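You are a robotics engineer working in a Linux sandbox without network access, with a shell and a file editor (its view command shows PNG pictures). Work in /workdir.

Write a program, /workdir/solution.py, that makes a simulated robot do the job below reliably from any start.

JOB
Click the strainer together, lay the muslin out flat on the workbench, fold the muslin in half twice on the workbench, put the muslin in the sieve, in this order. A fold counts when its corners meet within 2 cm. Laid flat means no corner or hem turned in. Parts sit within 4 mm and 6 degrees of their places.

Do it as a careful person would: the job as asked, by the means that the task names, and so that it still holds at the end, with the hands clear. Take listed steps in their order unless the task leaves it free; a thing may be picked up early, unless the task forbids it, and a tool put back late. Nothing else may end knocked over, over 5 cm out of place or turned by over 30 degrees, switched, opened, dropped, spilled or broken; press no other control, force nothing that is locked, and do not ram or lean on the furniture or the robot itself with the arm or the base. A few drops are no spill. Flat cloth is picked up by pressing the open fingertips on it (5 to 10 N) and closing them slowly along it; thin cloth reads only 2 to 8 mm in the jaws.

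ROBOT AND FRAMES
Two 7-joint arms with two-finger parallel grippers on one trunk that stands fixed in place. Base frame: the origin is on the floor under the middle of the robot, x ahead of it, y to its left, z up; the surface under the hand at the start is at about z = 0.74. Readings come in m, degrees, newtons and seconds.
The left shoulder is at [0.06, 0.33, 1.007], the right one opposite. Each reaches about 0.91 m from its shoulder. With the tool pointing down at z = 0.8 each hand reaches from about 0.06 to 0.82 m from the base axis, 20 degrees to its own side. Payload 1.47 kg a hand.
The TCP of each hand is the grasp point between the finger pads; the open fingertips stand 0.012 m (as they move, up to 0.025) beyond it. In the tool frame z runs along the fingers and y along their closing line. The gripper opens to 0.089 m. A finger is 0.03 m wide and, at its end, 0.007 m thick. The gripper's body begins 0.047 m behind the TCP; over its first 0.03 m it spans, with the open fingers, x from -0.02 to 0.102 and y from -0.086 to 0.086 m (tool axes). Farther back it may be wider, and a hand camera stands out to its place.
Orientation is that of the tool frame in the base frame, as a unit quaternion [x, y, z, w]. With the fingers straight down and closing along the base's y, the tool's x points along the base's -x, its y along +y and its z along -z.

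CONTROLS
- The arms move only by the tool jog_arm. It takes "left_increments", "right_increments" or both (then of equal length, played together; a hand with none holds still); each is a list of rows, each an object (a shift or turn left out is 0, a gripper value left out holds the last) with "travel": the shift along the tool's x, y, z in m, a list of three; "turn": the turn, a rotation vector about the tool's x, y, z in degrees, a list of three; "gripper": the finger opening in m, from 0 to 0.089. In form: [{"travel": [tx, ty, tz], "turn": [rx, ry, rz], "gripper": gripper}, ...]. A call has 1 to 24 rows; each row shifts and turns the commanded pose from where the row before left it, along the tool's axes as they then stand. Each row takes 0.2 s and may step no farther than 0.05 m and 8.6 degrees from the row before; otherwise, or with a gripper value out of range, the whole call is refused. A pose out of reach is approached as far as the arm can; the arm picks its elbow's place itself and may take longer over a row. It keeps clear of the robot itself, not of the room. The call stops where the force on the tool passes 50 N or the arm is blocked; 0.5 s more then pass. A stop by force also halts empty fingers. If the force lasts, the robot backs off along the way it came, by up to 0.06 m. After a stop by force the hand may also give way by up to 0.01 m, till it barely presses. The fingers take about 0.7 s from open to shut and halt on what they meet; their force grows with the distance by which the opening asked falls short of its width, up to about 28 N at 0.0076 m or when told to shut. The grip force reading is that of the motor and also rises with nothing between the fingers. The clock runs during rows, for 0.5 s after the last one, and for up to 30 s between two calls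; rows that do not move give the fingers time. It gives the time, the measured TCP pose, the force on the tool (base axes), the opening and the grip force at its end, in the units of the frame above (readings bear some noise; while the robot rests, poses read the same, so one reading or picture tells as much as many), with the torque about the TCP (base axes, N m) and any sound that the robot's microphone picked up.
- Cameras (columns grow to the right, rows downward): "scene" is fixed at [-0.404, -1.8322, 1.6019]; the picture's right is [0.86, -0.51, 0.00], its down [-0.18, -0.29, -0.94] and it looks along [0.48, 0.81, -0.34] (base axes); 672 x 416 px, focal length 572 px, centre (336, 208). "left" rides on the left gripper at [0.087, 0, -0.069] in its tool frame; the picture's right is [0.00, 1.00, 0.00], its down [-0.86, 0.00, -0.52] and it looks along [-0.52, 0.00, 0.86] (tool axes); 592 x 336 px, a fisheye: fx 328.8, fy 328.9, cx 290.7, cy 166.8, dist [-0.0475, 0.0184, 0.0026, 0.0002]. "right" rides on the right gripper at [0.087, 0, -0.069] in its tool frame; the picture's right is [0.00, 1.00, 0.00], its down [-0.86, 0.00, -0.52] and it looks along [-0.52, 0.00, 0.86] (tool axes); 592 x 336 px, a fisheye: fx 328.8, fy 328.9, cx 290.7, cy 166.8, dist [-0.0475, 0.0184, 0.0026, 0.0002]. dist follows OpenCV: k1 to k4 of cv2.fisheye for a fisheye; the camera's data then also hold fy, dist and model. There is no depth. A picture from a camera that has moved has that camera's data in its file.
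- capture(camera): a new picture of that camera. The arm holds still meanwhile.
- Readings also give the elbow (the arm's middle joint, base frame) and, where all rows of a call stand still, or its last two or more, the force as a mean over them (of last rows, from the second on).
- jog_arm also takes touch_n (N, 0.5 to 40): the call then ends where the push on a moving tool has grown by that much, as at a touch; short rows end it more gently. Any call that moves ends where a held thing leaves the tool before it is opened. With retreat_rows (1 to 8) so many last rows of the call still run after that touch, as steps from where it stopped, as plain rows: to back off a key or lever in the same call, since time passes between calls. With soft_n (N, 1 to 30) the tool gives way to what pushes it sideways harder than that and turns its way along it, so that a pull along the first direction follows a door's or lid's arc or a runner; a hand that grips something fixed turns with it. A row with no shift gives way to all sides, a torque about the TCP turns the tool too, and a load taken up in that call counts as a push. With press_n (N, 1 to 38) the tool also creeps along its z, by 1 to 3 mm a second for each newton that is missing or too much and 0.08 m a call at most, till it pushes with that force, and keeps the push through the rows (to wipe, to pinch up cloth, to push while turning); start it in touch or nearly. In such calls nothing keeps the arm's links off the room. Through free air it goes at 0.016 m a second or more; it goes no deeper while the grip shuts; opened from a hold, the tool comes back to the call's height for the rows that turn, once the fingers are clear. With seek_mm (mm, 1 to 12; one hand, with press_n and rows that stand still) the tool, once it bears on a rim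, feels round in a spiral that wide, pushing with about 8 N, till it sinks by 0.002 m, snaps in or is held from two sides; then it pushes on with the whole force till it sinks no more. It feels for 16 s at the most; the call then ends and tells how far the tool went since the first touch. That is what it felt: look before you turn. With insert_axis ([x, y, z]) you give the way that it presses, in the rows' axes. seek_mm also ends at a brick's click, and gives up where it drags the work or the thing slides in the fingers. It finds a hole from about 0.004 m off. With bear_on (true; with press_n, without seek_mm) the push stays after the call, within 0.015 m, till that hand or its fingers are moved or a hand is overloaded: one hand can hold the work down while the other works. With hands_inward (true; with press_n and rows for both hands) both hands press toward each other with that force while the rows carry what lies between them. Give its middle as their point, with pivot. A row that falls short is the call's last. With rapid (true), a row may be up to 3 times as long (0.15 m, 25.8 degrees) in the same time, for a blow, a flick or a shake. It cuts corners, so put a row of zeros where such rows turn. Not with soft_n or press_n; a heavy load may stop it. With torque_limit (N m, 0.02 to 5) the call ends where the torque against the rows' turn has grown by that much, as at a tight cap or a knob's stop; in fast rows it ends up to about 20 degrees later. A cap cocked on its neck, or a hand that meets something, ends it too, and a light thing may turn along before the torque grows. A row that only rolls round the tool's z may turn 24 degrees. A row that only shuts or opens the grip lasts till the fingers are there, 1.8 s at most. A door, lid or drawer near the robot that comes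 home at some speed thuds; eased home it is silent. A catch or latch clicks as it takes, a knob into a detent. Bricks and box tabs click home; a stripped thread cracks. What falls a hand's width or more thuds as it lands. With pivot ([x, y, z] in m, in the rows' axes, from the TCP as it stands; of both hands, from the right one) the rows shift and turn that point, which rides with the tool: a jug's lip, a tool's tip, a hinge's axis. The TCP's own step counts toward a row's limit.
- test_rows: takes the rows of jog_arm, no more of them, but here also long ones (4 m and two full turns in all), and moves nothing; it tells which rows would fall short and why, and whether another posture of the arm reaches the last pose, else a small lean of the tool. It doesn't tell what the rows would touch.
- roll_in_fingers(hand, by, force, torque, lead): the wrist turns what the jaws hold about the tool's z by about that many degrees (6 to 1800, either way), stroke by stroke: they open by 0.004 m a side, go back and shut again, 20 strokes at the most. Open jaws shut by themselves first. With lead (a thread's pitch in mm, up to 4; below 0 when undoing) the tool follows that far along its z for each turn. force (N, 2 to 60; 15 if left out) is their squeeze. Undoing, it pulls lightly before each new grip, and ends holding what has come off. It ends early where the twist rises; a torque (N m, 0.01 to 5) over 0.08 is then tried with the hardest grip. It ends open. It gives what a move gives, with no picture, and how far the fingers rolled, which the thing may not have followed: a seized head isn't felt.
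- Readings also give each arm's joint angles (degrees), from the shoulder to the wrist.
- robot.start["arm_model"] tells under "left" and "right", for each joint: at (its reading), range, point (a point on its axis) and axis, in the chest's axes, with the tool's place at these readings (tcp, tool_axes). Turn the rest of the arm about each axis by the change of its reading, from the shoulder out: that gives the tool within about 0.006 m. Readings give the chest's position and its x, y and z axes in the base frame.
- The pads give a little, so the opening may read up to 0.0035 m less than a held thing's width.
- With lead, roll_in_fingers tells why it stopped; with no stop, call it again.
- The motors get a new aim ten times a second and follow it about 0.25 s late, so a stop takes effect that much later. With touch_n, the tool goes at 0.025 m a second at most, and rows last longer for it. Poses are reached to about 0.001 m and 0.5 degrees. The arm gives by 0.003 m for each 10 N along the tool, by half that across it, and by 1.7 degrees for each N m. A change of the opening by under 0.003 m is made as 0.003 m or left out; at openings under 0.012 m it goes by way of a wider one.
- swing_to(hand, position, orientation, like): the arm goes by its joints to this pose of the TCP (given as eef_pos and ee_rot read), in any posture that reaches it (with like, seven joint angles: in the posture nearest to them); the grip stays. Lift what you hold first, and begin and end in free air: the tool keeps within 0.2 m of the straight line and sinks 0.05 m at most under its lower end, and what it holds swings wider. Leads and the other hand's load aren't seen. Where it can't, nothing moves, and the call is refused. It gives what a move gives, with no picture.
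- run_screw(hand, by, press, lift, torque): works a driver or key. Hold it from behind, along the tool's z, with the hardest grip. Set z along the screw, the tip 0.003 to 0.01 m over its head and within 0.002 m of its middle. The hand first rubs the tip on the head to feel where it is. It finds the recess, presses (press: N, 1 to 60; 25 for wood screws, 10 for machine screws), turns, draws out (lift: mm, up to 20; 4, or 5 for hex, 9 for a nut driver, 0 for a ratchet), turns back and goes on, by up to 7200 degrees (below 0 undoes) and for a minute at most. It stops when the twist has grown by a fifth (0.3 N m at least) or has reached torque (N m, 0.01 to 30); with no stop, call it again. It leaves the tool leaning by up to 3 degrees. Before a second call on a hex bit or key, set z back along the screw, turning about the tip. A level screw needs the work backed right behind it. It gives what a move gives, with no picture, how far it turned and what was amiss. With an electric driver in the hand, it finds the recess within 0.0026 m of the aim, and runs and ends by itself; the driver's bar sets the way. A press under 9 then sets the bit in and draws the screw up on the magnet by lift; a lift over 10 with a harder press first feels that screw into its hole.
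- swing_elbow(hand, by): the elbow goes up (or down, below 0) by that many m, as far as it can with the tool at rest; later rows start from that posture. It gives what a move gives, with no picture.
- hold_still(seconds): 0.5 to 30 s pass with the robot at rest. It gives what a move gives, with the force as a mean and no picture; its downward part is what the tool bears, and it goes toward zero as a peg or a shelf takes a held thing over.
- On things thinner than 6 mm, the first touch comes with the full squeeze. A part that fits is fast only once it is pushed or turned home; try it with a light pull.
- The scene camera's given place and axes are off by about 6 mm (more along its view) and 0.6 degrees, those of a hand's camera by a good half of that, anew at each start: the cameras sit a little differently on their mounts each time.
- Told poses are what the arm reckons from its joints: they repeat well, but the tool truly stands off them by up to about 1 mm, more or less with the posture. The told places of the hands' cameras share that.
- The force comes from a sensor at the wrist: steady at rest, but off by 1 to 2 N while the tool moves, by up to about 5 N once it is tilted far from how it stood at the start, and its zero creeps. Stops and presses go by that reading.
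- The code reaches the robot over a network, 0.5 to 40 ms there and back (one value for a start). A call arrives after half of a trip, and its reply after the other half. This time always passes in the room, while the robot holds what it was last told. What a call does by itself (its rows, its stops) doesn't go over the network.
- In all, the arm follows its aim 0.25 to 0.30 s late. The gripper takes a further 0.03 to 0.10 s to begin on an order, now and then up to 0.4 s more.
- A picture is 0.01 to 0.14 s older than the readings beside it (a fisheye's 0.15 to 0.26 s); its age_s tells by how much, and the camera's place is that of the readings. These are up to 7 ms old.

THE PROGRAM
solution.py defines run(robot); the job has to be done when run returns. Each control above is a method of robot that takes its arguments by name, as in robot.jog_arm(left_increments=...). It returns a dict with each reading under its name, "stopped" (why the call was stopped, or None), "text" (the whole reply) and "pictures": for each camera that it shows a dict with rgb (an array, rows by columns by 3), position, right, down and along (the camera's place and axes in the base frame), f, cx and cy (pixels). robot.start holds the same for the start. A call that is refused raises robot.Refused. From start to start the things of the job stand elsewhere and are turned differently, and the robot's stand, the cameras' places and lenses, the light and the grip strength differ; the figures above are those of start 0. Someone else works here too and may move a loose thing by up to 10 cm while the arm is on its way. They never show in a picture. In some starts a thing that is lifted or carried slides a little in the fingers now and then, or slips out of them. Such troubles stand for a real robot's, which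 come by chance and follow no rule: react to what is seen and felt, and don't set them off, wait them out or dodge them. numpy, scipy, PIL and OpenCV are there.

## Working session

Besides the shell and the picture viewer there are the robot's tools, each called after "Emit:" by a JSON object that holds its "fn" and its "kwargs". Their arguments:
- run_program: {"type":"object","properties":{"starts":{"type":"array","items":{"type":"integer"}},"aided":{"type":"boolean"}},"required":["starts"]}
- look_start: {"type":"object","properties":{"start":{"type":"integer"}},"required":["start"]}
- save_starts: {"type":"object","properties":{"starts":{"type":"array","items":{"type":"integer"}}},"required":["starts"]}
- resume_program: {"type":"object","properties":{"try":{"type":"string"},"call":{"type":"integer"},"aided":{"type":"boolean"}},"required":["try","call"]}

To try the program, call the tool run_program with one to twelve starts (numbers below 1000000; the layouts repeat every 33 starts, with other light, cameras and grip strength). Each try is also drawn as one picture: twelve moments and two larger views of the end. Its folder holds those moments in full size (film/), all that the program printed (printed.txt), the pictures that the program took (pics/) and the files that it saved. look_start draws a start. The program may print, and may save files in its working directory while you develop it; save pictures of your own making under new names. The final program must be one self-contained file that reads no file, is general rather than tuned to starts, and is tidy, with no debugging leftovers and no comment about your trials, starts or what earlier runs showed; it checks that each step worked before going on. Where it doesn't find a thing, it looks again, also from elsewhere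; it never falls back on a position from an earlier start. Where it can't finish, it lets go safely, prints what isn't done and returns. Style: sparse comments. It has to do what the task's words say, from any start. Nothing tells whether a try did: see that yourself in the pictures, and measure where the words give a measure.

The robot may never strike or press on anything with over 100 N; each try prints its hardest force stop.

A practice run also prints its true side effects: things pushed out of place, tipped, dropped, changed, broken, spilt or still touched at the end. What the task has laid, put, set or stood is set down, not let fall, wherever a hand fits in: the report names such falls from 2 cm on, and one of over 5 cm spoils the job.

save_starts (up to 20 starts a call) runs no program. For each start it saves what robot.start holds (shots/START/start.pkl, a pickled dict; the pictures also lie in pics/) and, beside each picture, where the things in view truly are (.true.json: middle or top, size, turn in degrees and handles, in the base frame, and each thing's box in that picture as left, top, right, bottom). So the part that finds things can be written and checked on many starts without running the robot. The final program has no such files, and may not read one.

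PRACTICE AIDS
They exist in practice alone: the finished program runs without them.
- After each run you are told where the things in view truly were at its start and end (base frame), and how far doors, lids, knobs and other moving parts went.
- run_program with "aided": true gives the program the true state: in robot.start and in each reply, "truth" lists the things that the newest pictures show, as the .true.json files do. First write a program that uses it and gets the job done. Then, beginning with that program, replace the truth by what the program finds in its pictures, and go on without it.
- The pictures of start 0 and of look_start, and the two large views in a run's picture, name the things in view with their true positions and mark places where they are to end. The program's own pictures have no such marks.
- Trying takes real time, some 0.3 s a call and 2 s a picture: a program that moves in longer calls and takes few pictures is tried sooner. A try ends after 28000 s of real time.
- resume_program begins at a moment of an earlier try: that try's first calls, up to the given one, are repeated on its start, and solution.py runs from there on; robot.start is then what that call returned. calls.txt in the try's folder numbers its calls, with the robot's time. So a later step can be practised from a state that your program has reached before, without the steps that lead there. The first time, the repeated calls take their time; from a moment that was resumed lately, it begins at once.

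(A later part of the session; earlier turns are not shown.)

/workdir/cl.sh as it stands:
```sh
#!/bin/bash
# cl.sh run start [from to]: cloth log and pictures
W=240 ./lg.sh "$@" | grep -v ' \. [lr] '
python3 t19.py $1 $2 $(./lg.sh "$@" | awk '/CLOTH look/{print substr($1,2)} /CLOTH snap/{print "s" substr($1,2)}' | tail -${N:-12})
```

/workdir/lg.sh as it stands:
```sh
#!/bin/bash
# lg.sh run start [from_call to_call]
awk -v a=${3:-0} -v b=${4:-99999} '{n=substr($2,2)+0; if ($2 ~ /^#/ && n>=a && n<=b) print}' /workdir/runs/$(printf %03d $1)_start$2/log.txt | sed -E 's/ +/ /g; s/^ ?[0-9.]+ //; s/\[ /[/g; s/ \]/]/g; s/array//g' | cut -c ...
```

View /workdir/runs/084_start52/film.png

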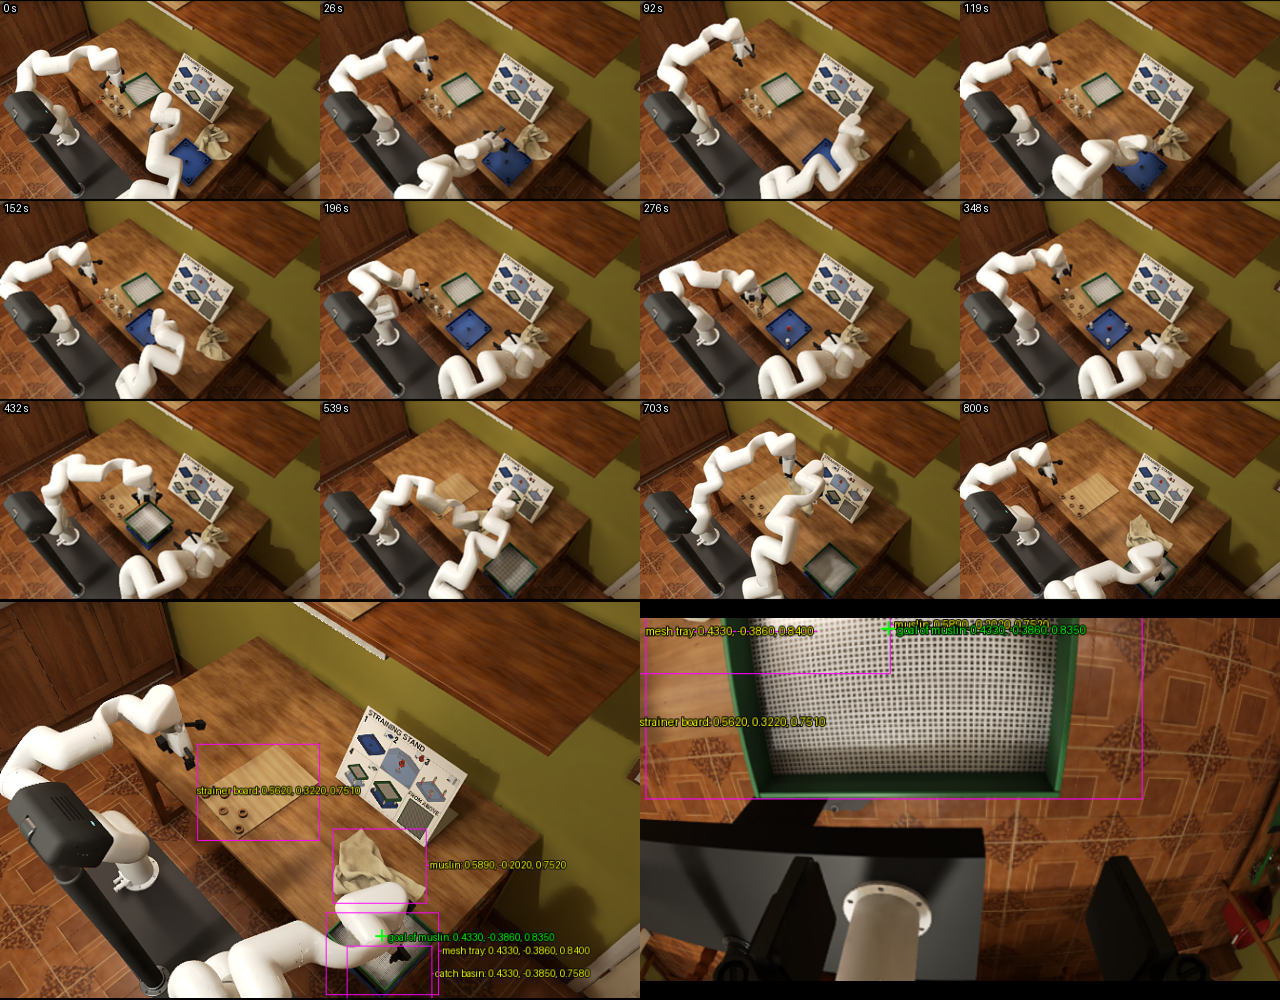

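```bash
cd /workdir; N=12 ./cl.sh 84 52 300 460 | cut -c1-220 | tail -80
```

```text
#306 CLOTH look [0.583 0.004] [0.32 0.266] yaw -11.3 area 0.548 [4. 25. 45. 130.] [[719, -39, 741], [726, -110, 741], [401, -93, 741], [461, 139, 741]] top 0.776 open 0.54 sides [71 325 240 313]
#306 STATE None
#306 corners [([402, -92], 31, 0.06), ([724, -108], 139, 0.13), ([468, 146], -53, 0.28), ([720, -46], -157, 0.44)]
#306 hem [0.402 -0.092 0.74] [0.724 -0.108 0.74] 87.15534439522662 0.30582213582203255
#316 taut 0.1306
#317 CLOTH snap [[577, -137, 771], [552, -163, 1098], [557, 158, 1092], [618, 166, 820]] top 1.1 open 0.12 sides [329 321 279 310]
#318 !! ['stopped in row 11 (right hand): the held thing left the tool; the commanded pose is now the measured one']
#318 PRINT trying again: stopped in row 11 (right hand): the held thing left the tool; the commanded pose is now the measured one
#325 CHECK tray [0.432 -0.387 0.84] err [-0.5 -0.8 0.] tilt 0/0 yaw 0.0 m 0.96
#331 CLOTH look [0.75 0.131] [0.188 0.18] yaw 39.5 area 0.169 [29. 49. 78. 5.] [[698, 67, 741], [727, 77, 743], [774, 252, 741], [757, 179, 743]] top 0.802 open 0.22 sides [31 181 75 127]
#336 CLOTH look [0.731 0.129] [0.213 0.148] yaw -72.3 area 0.178 [44. 3. 50. 35.] [[698, 67, 741], [727, 77, 743], [774, 252, 741], [757, 179, 743]] top 0.802 open 0.22 sides [31 181 75 127]
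#336 STATE None
#336 corners [([770, 250], -127, 0.38), ([676, 64], 58, 0.14), ([800, 156], -137, 0.16), ([666, 186], -52, 0.11), ([748, 24], 81, 0.22), ([800, 58], 154, 0.3)]
#336 hem [0.748 0.024 0.74] [0.77 0.25 0.74] 174.44005273669046 2.15504594301167
#348 CLOTH look [0.712 -0.249] [0.192 0.169] yaw -13.2 area 0.175 [32. 23. 79. 37.] [[679, -275, 741], [707, -301, 741], [671, -138, 747], [738, -169, 744]] top 0.793 open 0.26 sides [38 167 74 121]
#353 CLOTH look [0.706 -0.247] [0.217 0.182] yaw -68.7 area 0.255 [43. 58. 14. 57.] [[679, -275, 741], [707, -301, 741], [671, -138, 747], [738, -169, 744]] top 0.793 open 0.26 sides [38 167 74 121]
#353 STATE None
#353 corners [([668, -146], -105, 0.19), ([778, -184], -123, 0.16), ([664, -368], 64, 0.17), ([710, -174], -76, 0.36), ([768, -336], 141, 0.31), ([794, -238], 169, 0.39), ([608, -228], -6, 0.39)]
#353 hem [0.668 -0.146 0.74] [0.664 -0.368 0.74] -1.0322446915657224 1.9797390515076816
#367 CLOTH look [0.513 0.012] [0.282 0.169] yaw -47.1 area 0.310 [85. 1. 17. 17.] [[521, -34, 741], [546, -56, 748], [481, 178, 742], [614, 30, 769]] top 0.794 open 0.32 sides [34 243 201 116]
#367 STATE None
#367 corners [([480, 172], -107, 0.27), ([608, 32], -122, 0.19), ([654, -34], -170, 0.14), ([538, -132], 80, 0.21), ([460, -46], 19, 0.37), ([438, 122], -20, 0.34)]
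#367 hem [0.654 -0.034 0.74] [0.48 0.172 0.74] -139.81355089370652 1.694724228157051
#379 CLOTH look [0.63 -0.207] [0.283 0.171] yaw -45.0 area 0.281 [83. 14. 42. 22.] [[629, -232, 741], [671, -278, 743], [579, -47, 742], [731, -181, 769]] top 0.789 open 0.32 sides [62 249 204 117]
#385 CLOTH look [0.627 -0.209] [0.275 0.174] yaw -40.0 area 0.308 [90. 2. 9. 28.] [[629, -232, 741], [671, -278, 743], [579, -47, 742], [731, -181, 769]] top 0.789 open 0.32 sides [62 249 204 117]
#385 STATE None
#385 corners [([580, -56], -101, 0.24), ([762, -240], -175, 0.09), ([728, -180], -125, 0.19), ([668, -356], 83, 0.2), ([544, -110], -13, 0.35)]
#385 hem [0.762 -0.24 0.74] [0.58 -0.056 0.74] -135.31308857502063 1.6311663164597237
#395 taut 0.1106
#396 CLOTH snap [[588, -11, 1061], [552, -92, 909], [559, 157, 1068], [605, -70, 1034]] top 1.14 open 0.14 sides [176 296 234 67]
#397 !! ['left hand out of reach, approached as far as the arm can: row 10 (row 10: the arm is stretched; short by 0.007 m and 1.0 degrees)']
#397 PRINT trying again: the left hand fell short
#405 CHECK tray [0.432 -0.387 0.84] err [-0.5 -0.6 0.] tilt 0/0 yaw -0.1 m 0.99
#411 CLOTH look [0.73 -0.136] [0.269 0.143] yaw -88.0 area 0.203 [51. 20. 73. 2.] [[762, -121, 750], [725, -175, 742], [771, 4, 749], [823, -147, 788]] top 0.808 open 0.22 sides [66 185 164 76]
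#416 CLOTH look [0.729 -0.125] [0.254 0.146] yaw -90.0 area 0.191 [51. 28. 67. 4.] [[762, -121, 750], [725, -175, 742], [771, 4, 749], [823, -147, 788]] top 0.808 open 0.22 sides [66 185 164 76]
#416 STATE None
#416 corners [([772, 2], -120, 0.24), ([656, -180], 17, 0.13), ([802, -246], 136, 0.11), ([800, -130], -149, 0.28), ([694, -32], -35, 0.27), ([752, -240], 53, 0.37)]
#416 hem [0.802 -0.246 0.74] [0.772 0.002 0.74] -173.10257244224823 1.6870874709175625
#429 CLOTH look [0.604 -0.132] [0.276 0.185] yaw 39.6 area 0.290 [23. 10. 87. 48.] [[612, -130, 741], [520, -152, 741], [691, -19, 750], [663, -201, 743]] top 0.8 open 0.3 sides [95 217 184 87]
#435 CLOTH look [0.602 -0.13] [0.276 0.185] yaw 39.4 area 0.287 [27. 10. 89. 48.] [[612, -130, 741], [520, -152, 741], [691, -19, 750], [663, -201, 743]] top 0.8 open 0.3 sides [95 217 184 87]
#435 STATE None
#435 corners [([690, -20], -142, 0.1), ([688, -74], 148, 0.05), ([662, -200], 172, 0.03), ([446, -156], 14, 0.15), ([548, -262], 76, 0.14), ([596, -16], -70, 0.3)]
#435 hem [0.69 -0.02 0.74] [0.446 -0.156 0.74] -60.86570780277381 1.6480931640103158
#446 CLOTH look [0.581 -0.182] [0.27 0.231] yaw 85.2 area 0.380 [0. 93. 3. 88.] [[634, -185, 741], [524, -161, 741], [704, -54, 751], [692, -355, 744]] top 0.791 open 0.42 sides [113 210 301 180]
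#451 CLOTH look [0.58 -0.203] [0.313 0.236] yaw 87.6 area 0.419 [9. 113. 4. 85.] [[634, -185, 741], [524, -161, 741], [704, -54, 751], [692, -355, 744]] top 0.791 open 0.42 sides [113 210 301 180]
#451 STATE None
#453 Traceback (most recent call last):
#453 END wall 1435 cpu 31
```

View /workdir/tmp/a.png

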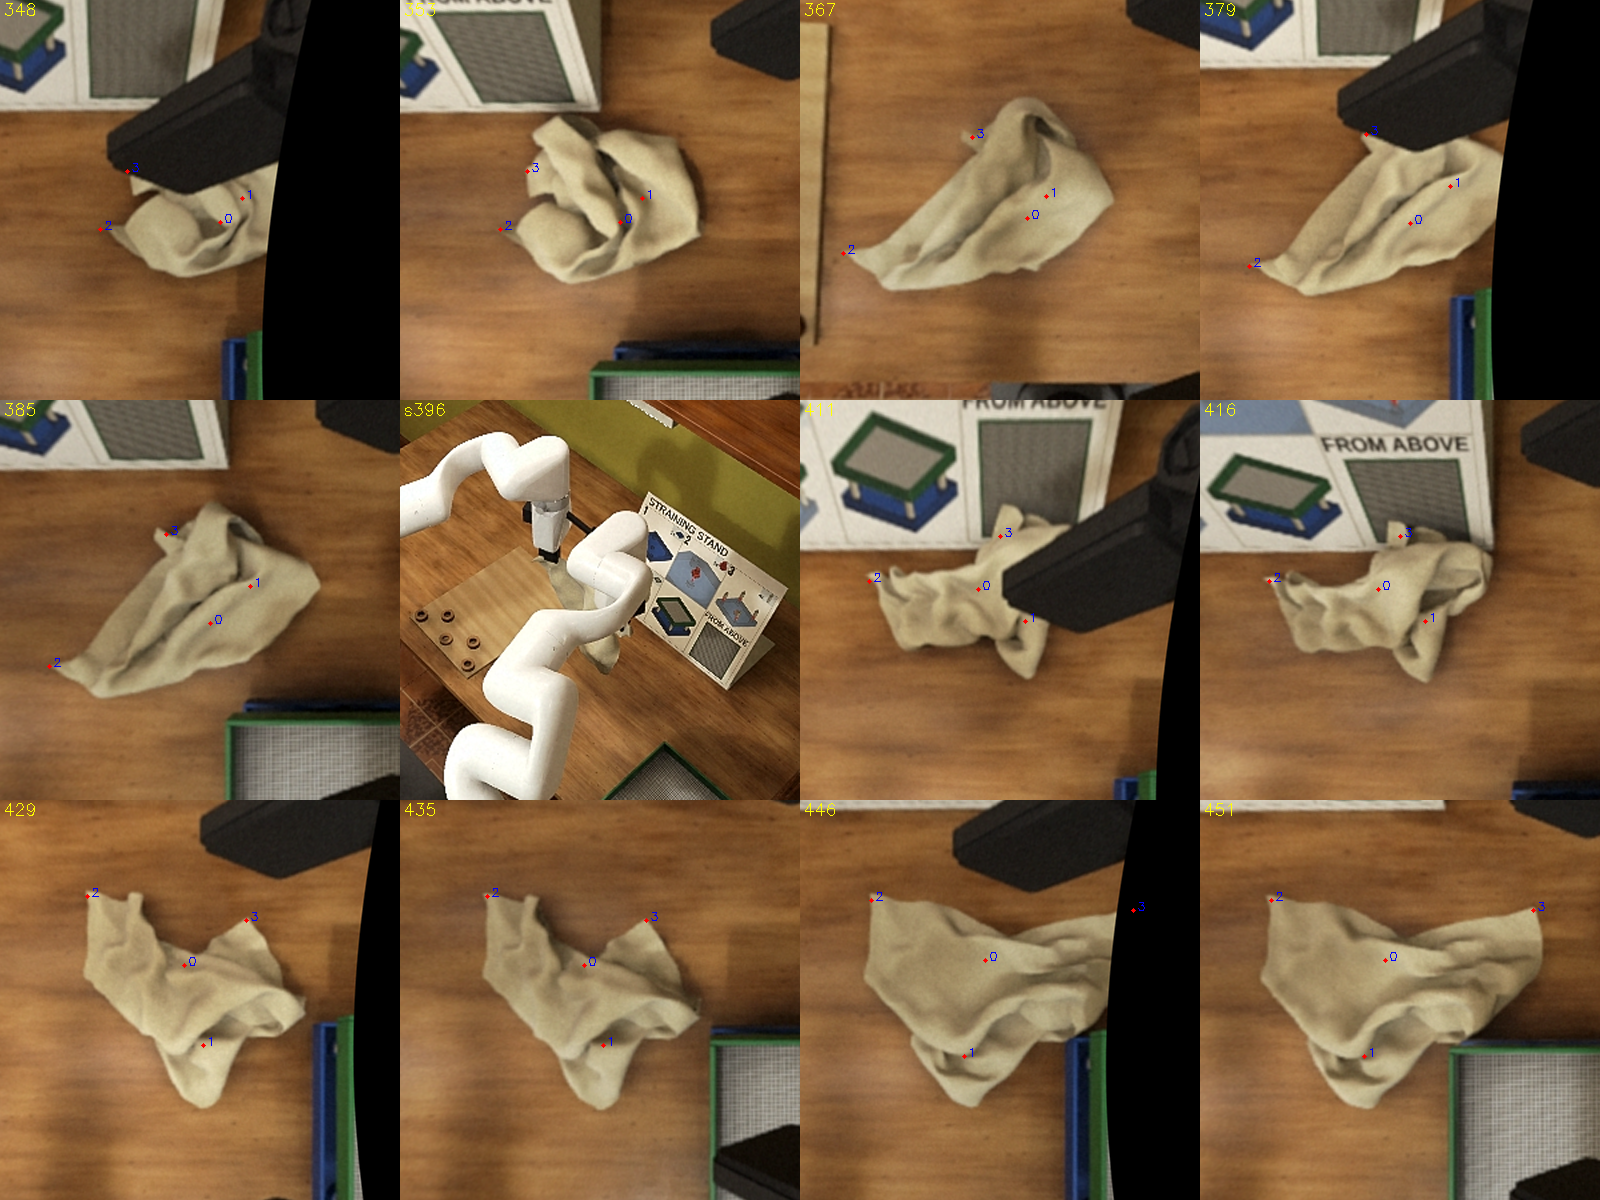

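```bash
cd /workdir; W=200 ./lg.sh 84 52 262 324; for s in 36 184 168 201 217; do echo == $s; W=200 ./lg.sh 84 $s | grep -E 'STATE|hem|taut|PRINT|!!'; done
```

```text
#262 . l [0.4727 0.0089 0.898] [28 14 10 111 -3 55 -50] F [0.3, 0.4, 0.1] g 0.0 21.0 
#263 . l [0.4732 0.008 0.8589] [28 18 10 113 -4 50 -50] F [0.4, 0.7, 0.8] g 0.0 22.2 {'touch_n': 4}
#264 . l [0.4754 0.0067 0.8587] [28 18 10 113 -5 49 -49] F [-3.7, 5.1, 20.9] g 0.0 21.8 {'press_n': 22}
#264 push_on True 0.0004 True
#265 . l [0.4734 0.0079 0.9005] [28 14 11 111 -3 55 -50] F [0.3, 0.2, -0.1] g 0.0 21.1 
#266 . l [0.3589 0.4285 1.0006] [-5 -33 -11 140 -6 72 -12] F [0.1, 0.4, -0.2] g 0.0889 0.1 
#267 . r [0.4709 0.0082 1.0552] [-8 17 57 89 -15 82 -75] F [-0.2, -0.1, 0.2] g 0.0884 0.1 
#270 . r [0.4714 0.0077 1.0552] [10 12 33 90 -6 80 90] F [0.3, 0.0, -0.1] g 0.0884 0.0 
#272 CHECK tray [0.474 0.005 0.84] err [-0.1 -0.3 0.] tilt 0/0 yaw -0.3 m 0.98
#273 . r [0.4733 -0.106 0.9626] [-1 1 29 117 -1 63 29] F [0.1, 0.0, 0.2] g 0.0884 0.1 
#275 before drag [-1.683 0.1635 0.] 0.7532467532467533
#276 . r [0.4739 -0.1049 0.898] [0 6 29 123 -3 52 31] F [0.2, -0.2, 0.4] g 0.0356 0.0 
#277 . r [0.4725 -0.1059 0.8724] [0 8 29 125 -5 48 32] F [0.1, 0.0, 0.3] g 0.0356 0.1 {'touch_n': 6}
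#278 . r [0.4729 -0.1056 0.8724] [0 8 29 125 -5 48 32] F [0.1, 0.7, 0.5] g 0.0047 26.9 
#279 . r [0.4324 -0.4203 0.8728] [-22 -9 8 143 2 46 -15] F [-0.4, 0.6, 0.3] g 0.0047 27.1 
#280 . r [0.4325 -0.496 0.8726] [-26 -4 2 138 0 46 -24] F [0.0, 1.3, 0.3] g 0.0047 26.8 
#281 . r [0.4324 -0.4959 0.8733] [-26 -4 2 138 0 46 -24] F [0.1, 0.2, 0.1] g 0.0359 0.1 
#282 . r [0.4323 -0.4948 0.9529] [-26 -11 2 131 0 59 -24] F [0.0, -0.1, 0.0] g 0.0359 0.0 
#283 . r [0.4322 -0.3847 1.0567] [-10 -20 1 122 0 78 -85] F [-0.1, -0.2, 0.3] g 0.0889 0.1 
#286 . r [0.4321 -0.3849 1.0562] [-38 -22 24 122 9 79 77] F [0.1, 0.1, 0.3] g 0.0889 0.0 
#288 CHECK tray [0.432 -0.387 0.84] err [-0.6 -0.8 0.] tilt 0/0 yaw 0.0 m 0.97
#289 . l [0.3588 0.4286 1.0006] [-5 -33 -11 140 -6 72 -12] F [0.4, 0.7, -0.1] g 0.0889 0.1 
#289 . r [0.432 -0.385 1.0559] [-38 -22 24 122 9 79 77] F [0.0, -0.1, 0.3] g 0.0889 0.0 
#290 . l [0.6241 -0.0499 1.1099] [21 29 4 66 34 72 -66] F [0.5, 0.8, 0.3] g 0.0889 0.2 
#290 . r [0.6134 -0.4636 1.1113] [-39 37 21 49 24 108 -91] F [-0.2, -0.4, -0.8] g 0.0889 0.0 
#291 . l [0.6467 -0.09 1.1198] [22 40 6 48 33 74 -68] F [0.5, 0.9, 0.1] g 0.0889 0.2 
#291 . r [0.6288 -0.47 1.1155] [-36 51 24 26 22 117 -100] F [0.3, -0.7, -0.8] g 0.0889 0.0 
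#294 CLOTH look [0.707 -0.373] [0.236 0.22] yaw -81.1 area 0.307 [31. 20. 42. 79.] [[804, -273, 741], [767, -387, 741], [701, -495, 744], [583, -307, 741]] top 0.802 open 0.31 sides [120 127 222 224]
#294 STATE None
#294 corners [([798, -260], -127, 0.15), ([700, -494], 127, 0.07), ([782, -414], 102, 0.11), ([586, -308], -22, 0.14), ([810, -368], 171, 0.32)]
#294 hem [0.586 -0.308 0.74] [0.7 -0.494 0.74] 31.504266719204168 1.7374817063571684
#295 . l [0.4201 0.3306 1.0691] [11 -23 -8 123 -3 80 3] F [0.4, 0.8, 0.1] g 0.0889 0.0 
#295 . r [0.5952 -0.313 0.9276] [-4 24 7 90 -2 78 5] F [-0.3, -0.4, 0.9] g 0.0 23.3 
#296 . r [0.5958 -0.3137 0.8065] [-5 33 8 98 -4 62 6] F [-0.3, -0.2, 1.4] g 0.0 22.8 
#297 . r [0.5948 -0.3139 0.7796] [-5 35 8 99 -4 58 7] F [-0.1, 0.0, 1.3] g 0.0 22.8 {'touch_n': 4}
#298 . r [0.5954 -0.3138 0.7705] [-5 36 8 98 -4 58 6] F [-0.2, 0.0, 2.0] g 0.0 22.4 {'touch_n': 1.5}
#299 . r [0.5659 -0.1007 0.7692] [12 39 12 94 -3 58 27] F [-0.3, -1.1, 4.1] g 0.0 23.0 {'press_n': 5}
#300 . r [0.4704 0.1405 0.7693] [36 51 15 76 -3 63 50] F [-0.3, -1.3, 4.2] g 0.0 22.4 {'press_n': 5}
#301 . r [0.4701 0.1394 0.8283] [35 46 16 74 -2 69 50] F [-0.5, 0.0, 0.8] g 0.0 22.6 
#302 . l [0.4202 0.3304 1.0691] [11 -23 -8 123 -3 80 3] F [0.6, 0.9, 0.1] g 0.0889 0.0 
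#302 . r [0.4711 0.1409 0.9311] [36 42 16 64 -1 83 51] F [-0.4, 0.0, 1.1] g 0.0 23.1 
#303 . l [0.5199 0.1631 1.1308] [26 -4 -23 104 40 80 -94] F [0.5, 0.3, -0.1] g 0.0889 0.0 
#303 . r [0.5204 -0.1641 1.1311] [-8 -4 9 103 42 82 -95] F [-0.3, -0.6, -0.6] g 0.0889 0.1 
#306 CLOTH look [0.583 0.004] [0.32 0.266] yaw -11.3 area 0.548 [4. 25. 45. 130.] [[719, -39, 741], [726, -110, 741], [401, -93, 741], [461, 139, 741]] top 0.776 open 0.54 sides [71 325 240 313]
#306 STATE None
#306 corners [([402, -92], 31, 0.06), ([724, -108], 139, 0.13), ([468, 146], -53, 0.28), ([720, -46], -157, 0.44)]
#306 hem [0.402 -0.092 0.74] [0.724 -0.108 0.74] 87.15534439522662 0.30582213582203255
#307 . l [0.4319 -0.0721 0.923] [47 17 0 102 0 61 78] F [0.2, 0.8, 0.4] g 0.0497 0.0 
#307 . r [0.6952 -0.0884 0.9234] [15 48 12 54 -9 78 -115] F [-0.5, 0.2, 0.5] g 0.0499 0.0 
#308 . l [0.4344 -0.0716 0.8026] [49 27 -2 109 1 44 78] F [0.0, 0.3, -0.2] g 0.0497 0.0 
#308 . r [0.6959 -0.0895 0.8024] [14 53 11 65 -10 62 -114] F [-0.5, 0.3, 0.0] g 0.0499 0.1 
#309 . l [0.4336 -0.0727 0.7767] [49 30 -2 110 1 40 78] F [0.2, 0.5, 0.3] g 0.0497 0.0 {'touch_n': 4}
#309 . r [0.6958 -0.0905 0.7754] [14 56 11 66 -10 60 -113] F [-0.3, 0.0, 0.7] g 0.0499 0.0 {'touch_n': 4}
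#310 . l [0.4345 -0.0723 0.7644] [49 32 -2 110 1 39 78] F [0.0, 0.5, 0.8] g 0.0497 0.4 {'touch_n': 3}
#311 . r [0.6966 -0.0901 0.7654] [14 57 11 66 -11 59 -113] F [-0.6, 0.0, 1.0] g 0.0499 0.1 {'touch_n': 3}
#312 . l [0.4363 -0.0736 0.766] [49 32 -2 109 1 39 78] F [0.8, 0.8, 6.7] g 0.0023 3.8 {'press_n': 7}
#312 . r [0.6979 -0.0886 0.7664] [14 57 11 65 -11 59 -113] F [-0.1, 0.0, 7.2] g 0.0013 28.0 {'press_n': 7}
#313 . l [0.4647 -0.0722 0.8003] [47 31 -2 103 1 46 76] F [0.4, 0.5, 0.0] g 0.0023 3.6 
#313 . r [0.7265 -0.0911 0.8002] [15 63 11 47 -10 70 -115] F [-0.6, 0.1, 0.3] g 0.0013 27.6 
#314 . l [0.5301 0.1275 0.9336] [17 10 6 111 -1 59 -46] F [0.1, 0.4, -0.3] g 0.0023 3.4 
#314 . r [0.529 -0.1276 0.9348] [19 10 4 111 -1 60 -46] F [-0.6, 0.1, 0.7] g 0.0008 28.2 
#315 . l [0.5803 0.1287 1.1144] [17 19 6 68 -2 93 -48] F [-0.2, 0.2, -0.4] g 0.0023 3.0 
#315 . r [0.5806 -0.1288 1.1137] [18 18 4 69 -1 92 -48] F [-0.3, 0.2, 0.1] g 0.0008 27.8 
#316 . l [0.5809 0.1337 1.114] [16 18 6 69 -2 93 -48] F [-0.1, -0.9, 0.0] g 0.0023 3.4 {'touch_n': 2}
#316 . r [0.5804 -0.1335 1.1138] [18 18 4 70 -1 92 -49] F [-0.2, 1.7, 0.3] g 0.0008 27.7 {'touch_n': 2}
#316 taut 0.1306
#317 CLOTH snap [[577, -137, 771], [552, -163, 1098], [557, 158, 1092], [618, 166, 820]] top 1.1 open 0.12 sides [329 321 279 310]
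#318 . l [0.7529 0.1263 1.0983] [21 47 1 33 -16 83 -49] F [0.3, 0.2, -0.3] g 0.0023 3.5 
#318 . r [0.7536 -0.1284 1.0981] [21 48 0 32 -15 83 -49] F [-0.3, 0.4, -0.7] g 0.0 23.8 
#318 !! ['stopped in row 11 (right hand): the held thing left the tool; the commanded pose is now the measured one']
#318 PRINT trying again: stopped in row 11 (right hand): the held thing left the tool; the commanded pose is now the measured one
#319 . l [0.3597 0.4293 0.9999] [-3 -33 -13 140 -7 72 -12] F [0.0, 0.3, 0.2] g 0.0884 0.0 
#320 . r [0.4322 -0.3873 1.0563] [3 -20 -10 122 -3 78 -82] F [-0.4, 0.2, 0.3] g 0.0889 0.0 
#323 . r [0.4324 -0.387 1.056] [-22 -20 11 122 4 78 82] F [-0.3, -0.4, 0.4] g 0.0889 0.1 
== 36
#122 !! ['heard: snap']
#144 !! ['heard: snap']
#166 !! ['heard: snap']
#188 !! ['heard: snap']
#213 !! ['left hand out of reach, approached as far as the arm can: row 4 (row 4: joint 6 at its end (1 is at the shoulder); short by 0.004 m and 0.0 degrees)']
#213 PRINT trying again: the left hand fell short
#214 !! ['left hand out of reach, approached as far as the arm can: row 4 (row 4: joint 6 at its end (1 is at the shoulder); short by 0.005 m and 0.0 degrees)']
#217 !! ['left hand out of reach, approached as far as the arm can: row 8 (row 8: joint 5, 6 at its end (1 is at the shoulder); short by 0.009 m and 2.0 degrees']
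#299 !! ['heard: snap']
#382 STATE None
#382 hem [0.564 -0.202 0.74] [0.69 -0.436 0.74] 28.300755766006375 1.6204275686617677
#394 STATE None
#394 hem [0.476 0.154 0.74] [0.438 -0.174 0.74] -6.60846433831685 0.1839047247612789
#419 taut 0.14665
#428 STATE 0
#461 STATE 1
#504 STATE 2
== 184
#123 !! ['heard: snap']
#145 !! ['heard: snap']
#169 !! ['heard: snap']
#191 !! ['heard: snap']
#213 !! ['heard: snap']
#293 STATE None
#293 hem [0.582 -0.288 0.74] [0.674 -0.484 0.74] 25.14478563067894 1.6384583579911127
#305 STATE None
#305 hem [0.462 0.15 0.74] [0.474 -0.178 0.74] 2.0952525646238485 0.15767050906073263
#326 PRINT trying again: the muslin is not in the fingers
#355 STATE None
#355 hem [0.476 0.156 0.74] [0.374 -0.154 0.74] -18.212873270228556 0.19498864144868394
#380 taut 0.1437
#389 STATE 0
#422 STATE 1
#470 STATE 2
== 168
#114 PRINT trying again: the fingers met something over the plug
#178 !! ['heard: snap']
#200 !! ['heard: snap']
#222 !! ['heard: snap']
#244 !! ['heard: snap']
#266 !! ['heard: snap']
#272 !! ['left hand out of reach, approached as far as the arm can: row 11 (row 11: joint 3, 5 at its end (1 is at the shoulder); short by 0.011 m and 8.0 degre']
#359 PRINT trying again: the tray is not on the legs
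#464 PRINT trying again: the tray is not on the legs
#560 STATE None
#560 hem [0.564 -0.204 0.74] [0.694 -0.438 0.74] 29.054604099077125 1.609786605234013
#572 STATE None
#572 hem [0.476 0.154 0.74] [0.44 -0.174 0.74] -6.263490614334529 0.19665720290131666
#597 taut 0.14505
#606 STATE 0
#639 STATE 1
#682 STATE 2
== 201
#122 !! ['heard: snap']
#144 !! ['heard: snap']
#166 !! ['heard: snap']
#188 !! ['heard: snap']
#212 !! ['heard: snap']
#221 !! ['left hand out of reach, approached as far as the arm can: row 6 (row 6: joint 6, 7 at its end (1 is at the shoulder); short by 0.001 m and 11.0 degree']
#295 STATE None
#295 hem [0.58 -0.184 0.74] [0.692 -0.44 0.74] 23.629377730656813 1.6120258828196607
#307 STATE None
#307 hem [0.466 0.152 0.74] [0.448 -0.18 0.74] -3.103359321743369 0.16536870092373968
#332 taut 0.14250000000000002
#341 STATE 0
#374 STATE 1
#417 STATE 2
== 217
#123 !! ['heard: snap']
#146 !! ['heard: snap']
#168 !! ['heard: snap']
#192 !! ['heard: snap']
#214 !! ['heard: snap']
#294 STATE None
#294 hem [0.59 -0.28 0.74] [0.672 -0.484 0.74] 21.898192805638985 1.648867214936486
#306 STATE None
#306 hem [0.472 0.158 0.74] [0.438 -0.176 0.74] -5.812482383112723 0.17095806635430655
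#331 taut 0.1418
#340 STATE 0
#373 STATE 1
#421 STATE 2
```

```bash
cd /workdir; cat src/d_arm.py src/y_run.py
```

```text
# ---------------------------------------------------------------- moving

Pose = namedtuple('Pose', 'p R opening', defaults=(None,))


def raised(pose, by):
    return pose._replace(p=pose.p + UP * by)


def lean_and_yaw(R):
    lean = swing(-UP, R[:, 2])
    return lean, heading(-(turn(-lean) @ R)[:, 0])


def look_pose(target, distance, yaw, lean=0.0):
    """The hand pose whose camera sees the target along a ray that leans so far from the vertical."""
    R = ori(yaw, 25 - lean)
    return Pose(np.asarray(target) - R @ (turn([0, -25, 0]) @ UP * distance + CAMERA), R, OPEN)


class Rig:
    """The robot's controls and its latest readings."""

    def __init__(self, robot):
        self.robot, self.read = robot, dict(robot.start)
        self.snapped = False
        self.arms = self.left, self.right = [Arm(self, name, robot.start['arm_model'][name]) for name in HANDS]

    def call(self, control, **arguments):
        try:
            reply = getattr(self.robot, control)(**arguments)
        except self.robot.Refused as refusal:
            raise Failed(f'{control} was refused: {refusal}')
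        self.read.update(reply)
        self.snapped |= 'snap' in str(reply.get('heard'))
        return reply

    def play(self, paths, **options):
        """Runs one row per pose; tells whether a touch ended it."""
        rows = {arm.name + '_increments': arm.rows(path) for arm, path in paths.items()}
        for i in range(0, len(next(iter(paths.values()))), 24):
            reply = self.call('jog_arm', **{key: value[i:i + 24] for key, value in rows.items()}, **options)
            stopped = reply['stopped']
            if stopped and options and 'left the tool' not in stopped:
                return True
            if stopped:
                raise Failed(stopped)
            for arm, path in paths.items():
                if 'out of reach' in reply['text'] and norm(arm.p - path[:i + 24][-1].p) > 0.008:
                    raise Short(f'the {arm.name} hand fell short')
        return False

    def go(self, ways, step=0.04, **options):
        """Moves each arm through its list of poses, all in step."""
        paths = {arm: [arm.pose] for arm in ways}
        for goals in zip(*ways.values()):
            legs = [(path, path[-1], goal, turn_of(goal.R @ path[-1].R.T)) for path, goal in zip(paths.values(), goals)]
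            count = 1 + int(max(max(norm(b.p - a.p) / step, norm(vector) / 8) for _, a, b, vector in legs))
            for path, a, b, vector in legs:
                path += [Pose(a.p + (b.p - a.p) * t, turn(vector * t) @ a.R, b.opening) for t in np.arange(1, count + 1) / count]
        return self.play({arm: path[1:] for arm, path in paths.items()}, **options)

    def glide(self, goals, step=0.045):
        """Moves the arms together, each wrist turning the way that its range allows."""
        count = max(len(arm.between(arm.pose, goal, step)) for arm, goal in goals.items()) - 1
        self.play({arm: arm.between(arm.pose, goal, step, count)[1:] for arm, goal in goals.items()})


class Arm:
    def __init__(self, rig, name, model):
        self.rig, self.name, self.camera = rig, name, Camera()
        chest, origin = np.array(rig.read['chest axes']), np.array(rig.read['chest position'])
        self.zero, self.limits = np.array(model['at']), np.array(model['range'])
        self.pivots, self.axes = model['point'] @ chest + origin, unit(model['axis'] @ chest)
        self.home = Pose(model['tcp'] @ chest + origin, (model['tool_axes'] @ chest).T)
        self.shoulder = self.pivots[0]
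        self.rest = Pose(np.array([0.42, self.shoulder[1], BENCH + 0.33]), ori(180))

    p = property(lambda self: np.array(self.rig.read[self.name + '_eef_pos'], float))
    R = property(lambda self: Rotation.from_quat(self.rig.read[self.name + '_ee_rot']).as_matrix())
    pose = property(lambda self: Pose(self.p, self.R))
    opening = property(lambda self: self.rig.read[self.name + '_opening'])
    force = property(lambda self: np.array(self.rig.read[self.name + '_contact_force'], float))
    joints = property(lambda self: np.array(self.rig.read[self.name + '_joint angles'], float))
    holding = property(lambda self: 0.0003 < self.opening < 0.086 and self.rig.read[self.name + '_grip_force'] > 8)

    def hand(self):
        return Body(HAND, self.p, self.R)

    def forward(self, joints):
        R, t, pivots, axes = np.eye(3), np.zeros(3), [], []
        for pivot, axis, angle in zip(self.pivots, self.axes, joints - self.zero):
            pivots.append(R @ pivot + t)
            axes.append(R @ axis)
            R = R @ turn(axis * angle)
            t = pivots[-1] - R @ pivot
        return R @ self.home.p + t, R @ self.home.R, np.array(pivots), np.array(axes)

    def posture(self, pose, spare=1.0):
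        """Joint angles, elbow up, that reach the pose with room to spare, or None."""
        wrist = pose.p - pose.R[:, 2] * WRIST - self.shoulder
        if norm(wrist[:2]) < 0.11 * spare or norm((pose.p - self.shoulder)[:2]) < 0.205 or norm(wrist) > 0.73 - 0.01 * spare:
            return None
        q = np.array([heading(wrist) * np.sign(self.axes[0][2]), 10, 0, 115, 0, 55, 0.0])
        _, R, _, axes = self.forward(q)
        q[6] = wrap(lean_and_yaw(pose.R)[1] - lean_and_yaw(R)[1]) * np.sign(axes[6][2])
        ease = np.array([1, 1, 0.15, 1, 1, 1, 1])
        for _ in range(40):
            p, R, pivots, axes = self.forward(q)
            error = np.r_[pose.p - p, 0.2 * np.radians(turn_of(pose.R @ R.T))]
            if norm(error) < 5e-4:
                room = np.minimum(q - self.limits[:, 0], self.limits[:, 1] - q)
                return q if (room > np.array([10, 10, 10, 4, 10, 10, 10]) * spare).all() else None
            J = np.c_[np.cross(axes, p - pivots), 0.2 * axes].T * ease
            change = np.degrees(ease * (J.T @ np.linalg.solve(J @ J.T + 2e-4 * np.eye(6), error)))
            q = q + change * min(1, 20 / np.abs(change).max())
        return None

    def reaches(self, *poses):
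        return all(self.posture(pose) is not None for pose in poses)

    def leaned(self, point, R, beyond=0.0, room=0.0):
        """The pose with `point` so far beyond the TCP, leaning no more than the reach needs."""
        sideways = np.cross(unit(xyz(point - self.shoulder, 0)), UP)
        for lean in (0, 8, -8, 16, -16, 24, 32, 40, 48):
            tool = turn(sideways * lean) @ R
            pose = Pose(point - tool[:, 2] * beyond, tool)
            if self.reaches(pose, raised(pose, room)):
                return pose
        raise Failed(f'{np.round(point, 2)} is out of reach')

    def outward(self, point):
        """The yaw in the middle of the wrist's range over this point."""
        return heading(point[:2] - self.shoulder[:2]) + 180

    def yaw_at(self, joints):
        """The tool's yaw, counted on through the wrist's range without wrapping."""
        _, R, _, axes = self.forward(joints * [1, 1, 1, 1, 1, 1, 0])
        rough = lean_and_yaw(R)[1] % 360 + joints[6] * np.sign(axes[6][2])
        return rough + wrap(lean_and_yaw(self.forward(joints)[1])[1] - rough)

    def between(self, start, goal, step, least=1):
        """Poses along the straight line that keep the wrist within its range."""
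        postures = [self.joints if norm(start.p - self.p) < 0.1 else self.posture(start, 0), self.posture(goal, 0)]
        if any(q is None for q in postures):
            raise Failed(f'{np.round(goal.p, 2)} is out of reach')
        a, b = (np.r_[pose.p, lean_and_yaw(pose.R)[0], self.yaw_at(q)] for pose, q in zip((start, goal), postures))
        count = 1 + int(max(norm(b[:3] - a[:3]) / step, norm(b[3:] - a[3:]) / 7.5, least - 1))
        return [Pose(x[:3], turn(x[3:6]) @ ori(x[6]), goal.opening) for x in np.linspace(a, b, count, False)] + [goal]

    def rows(self, path):
        rows = []
        for a, b in zip([self.pose] + path, path):
            rows.append({'travel': (a.R.T @ (b.p - a.p)).tolist(), 'turn': turn_of(a.R.T @ b.R).tolist()})
            if b.opening is not None:
                rows[-1]['gripper'] = float(np.clip(b.opening, 0, OPEN))
        return rows

    def move(self, *poses, **options):
        return self.rig.go({self: poses}, **options)

    def grip(self, opening):
        self.rig.call('jog_arm', **{self.name + '_increments': [{'gripper': float(opening)}]})

    def swing_to(self, pose):
        posture = self.posture(pose)
        self.rig.call('swing_to', hand=self.name, position=pose.p.tolist(),
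                      orientation=Rotation.from_matrix(pose.R).as_quat().tolist(),
                      **({} if posture is None else {'like': posture.tolist()}))

    def unwind(self):
        """Brings the arm, high up, into its plain elbow-up posture."""
        for share, height in (0, 0.15), (0.2, 0.26), (0.2, 0.26):
            if self.p[2] < BENCH + height - 0.04:
                ease = self.forward(self.joints)[3][6] * (np.clip(self.joints[6], -135, 135) - self.joints[6]) * (share > 0)
                with suppress(Short):
                    self.move(Pose(xyz(self.p + (self.rest.p - self.p) * share, BENCH + height), turn(ease) @ self.R))
        for _ in range(2):
            with suppress(Failed):
                return self.swing_to(self.rest)
            with suppress(Short):
                self.move(Pose(xyz((self.p + self.rest.p) / 2, BENCH + 0.38), turn(-lean_and_yaw(self.R)[0] / 3) @ self.R))
        self.swing_to(self.rest)

    def loosen(self):
        if abs(self.joints[0]) > 100 or abs(self.joints[2]) > 70 or self.joints[5] < 0:
            self.unwind()

    def within_reach(self, pose):
        """The pose, drawn in as far as the arm needs."""
        inward = xyz(self.rest.p, min(pose.p[2], self.rest.p[2])) - pose.p
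        return next(filter(self.reaches, (pose._replace(p=pose.p + inward * t) for t in np.linspace(0, 1, 16))), pose)

    def travel(self, goal, over=BENCH + 0.19):
        """Goes up to a safe height, across, and down to the goal."""
        for last in (False, True):
            start, end = (raised(pose, max(0, over - pose.p[2])) for pose in (self.pose, goal))
            try:
                if start.p[2] > self.p[2] + 0.09:
                    self.move(start)
                return self.move(start, *self.between(start, self.within_reach(end), 0.045)[1:], goal, step=0.048)
            except Short:
                if last:
                    raise
                self.unwind()

    def press(self, force, rows=6, **options):
        """Pushes straight down."""
        self.rig.play({self: [self.pose] * rows}, press_n=force, insert_axis=(-self.R[2]).tolist(), **options)

    def look(self, pose=None):
        if pose:
            self.travel(self.within_reach(pose))
        self.rig.call('hold_still', seconds=0.5)
        return self.picture()

    def picture(self):
        picture = self.rig.call('capture', camera=self.name)['pictures'][self.name]
        return View(picture, self.camera, self.p, self.R, self.opening)

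    def look_round(self, point, height, rolls):
        """Pictures from above a point with the wrist rolled between them, so that the camera's offsets cancel."""
        rolls = sorted(rolls, reverse=self.yaw_at(self.joints) > self.outward(point))
        for lean in (0, 8, 16, 24, 32, 40):
            tilt = turn(np.cross(unit(xyz(point - self.shoulder, 0)), UP) * lean)
            poses = [Pose(point + tilt @ UP * height, tilt @ ori(self.outward(point) + roll), OPEN) for roll in rolls]
            poses = [pose._replace(p=np.maximum(pose.p, [0.31, -1, 0])) for pose in poses]
            if self.reaches(*poses, raised(poses[0], max(0, BENCH + 0.19 - poses[0].p[2]))):
                break
        views = [self.look(poses[0])]
        for change in np.diff(rolls):
            count = int(abs(change) / 23) + 1
            self.rig.call('jog_arm', **{self.name + '_increments': [{'turn': [0, 0, float(-change / count)]}] * count})
            views.append(self.look())
        return views


def run(robot):
    rig = Rig(robot)
    bench = Bench(rig)
    left_to_do = ['click the strainer together', 'lay the muslin flat, fold it twice and put it in the sieve']
    try:
        for arm in rig.right, rig.left:
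            attempt(rig, arm.unwind, 2)
        attempt(rig, bench.explore, 3)
        for job in Assembly, Muslin:
            job(rig, bench).run()
            left_to_do.pop(0)
    except Failed as trouble:
        print(f'not done: {"; ".join(left_to_do)} ({trouble})')
    finally:
        with suppress(Failed):
            let_go(rig)
            for arm in rig.arms:
                park(arm)
```

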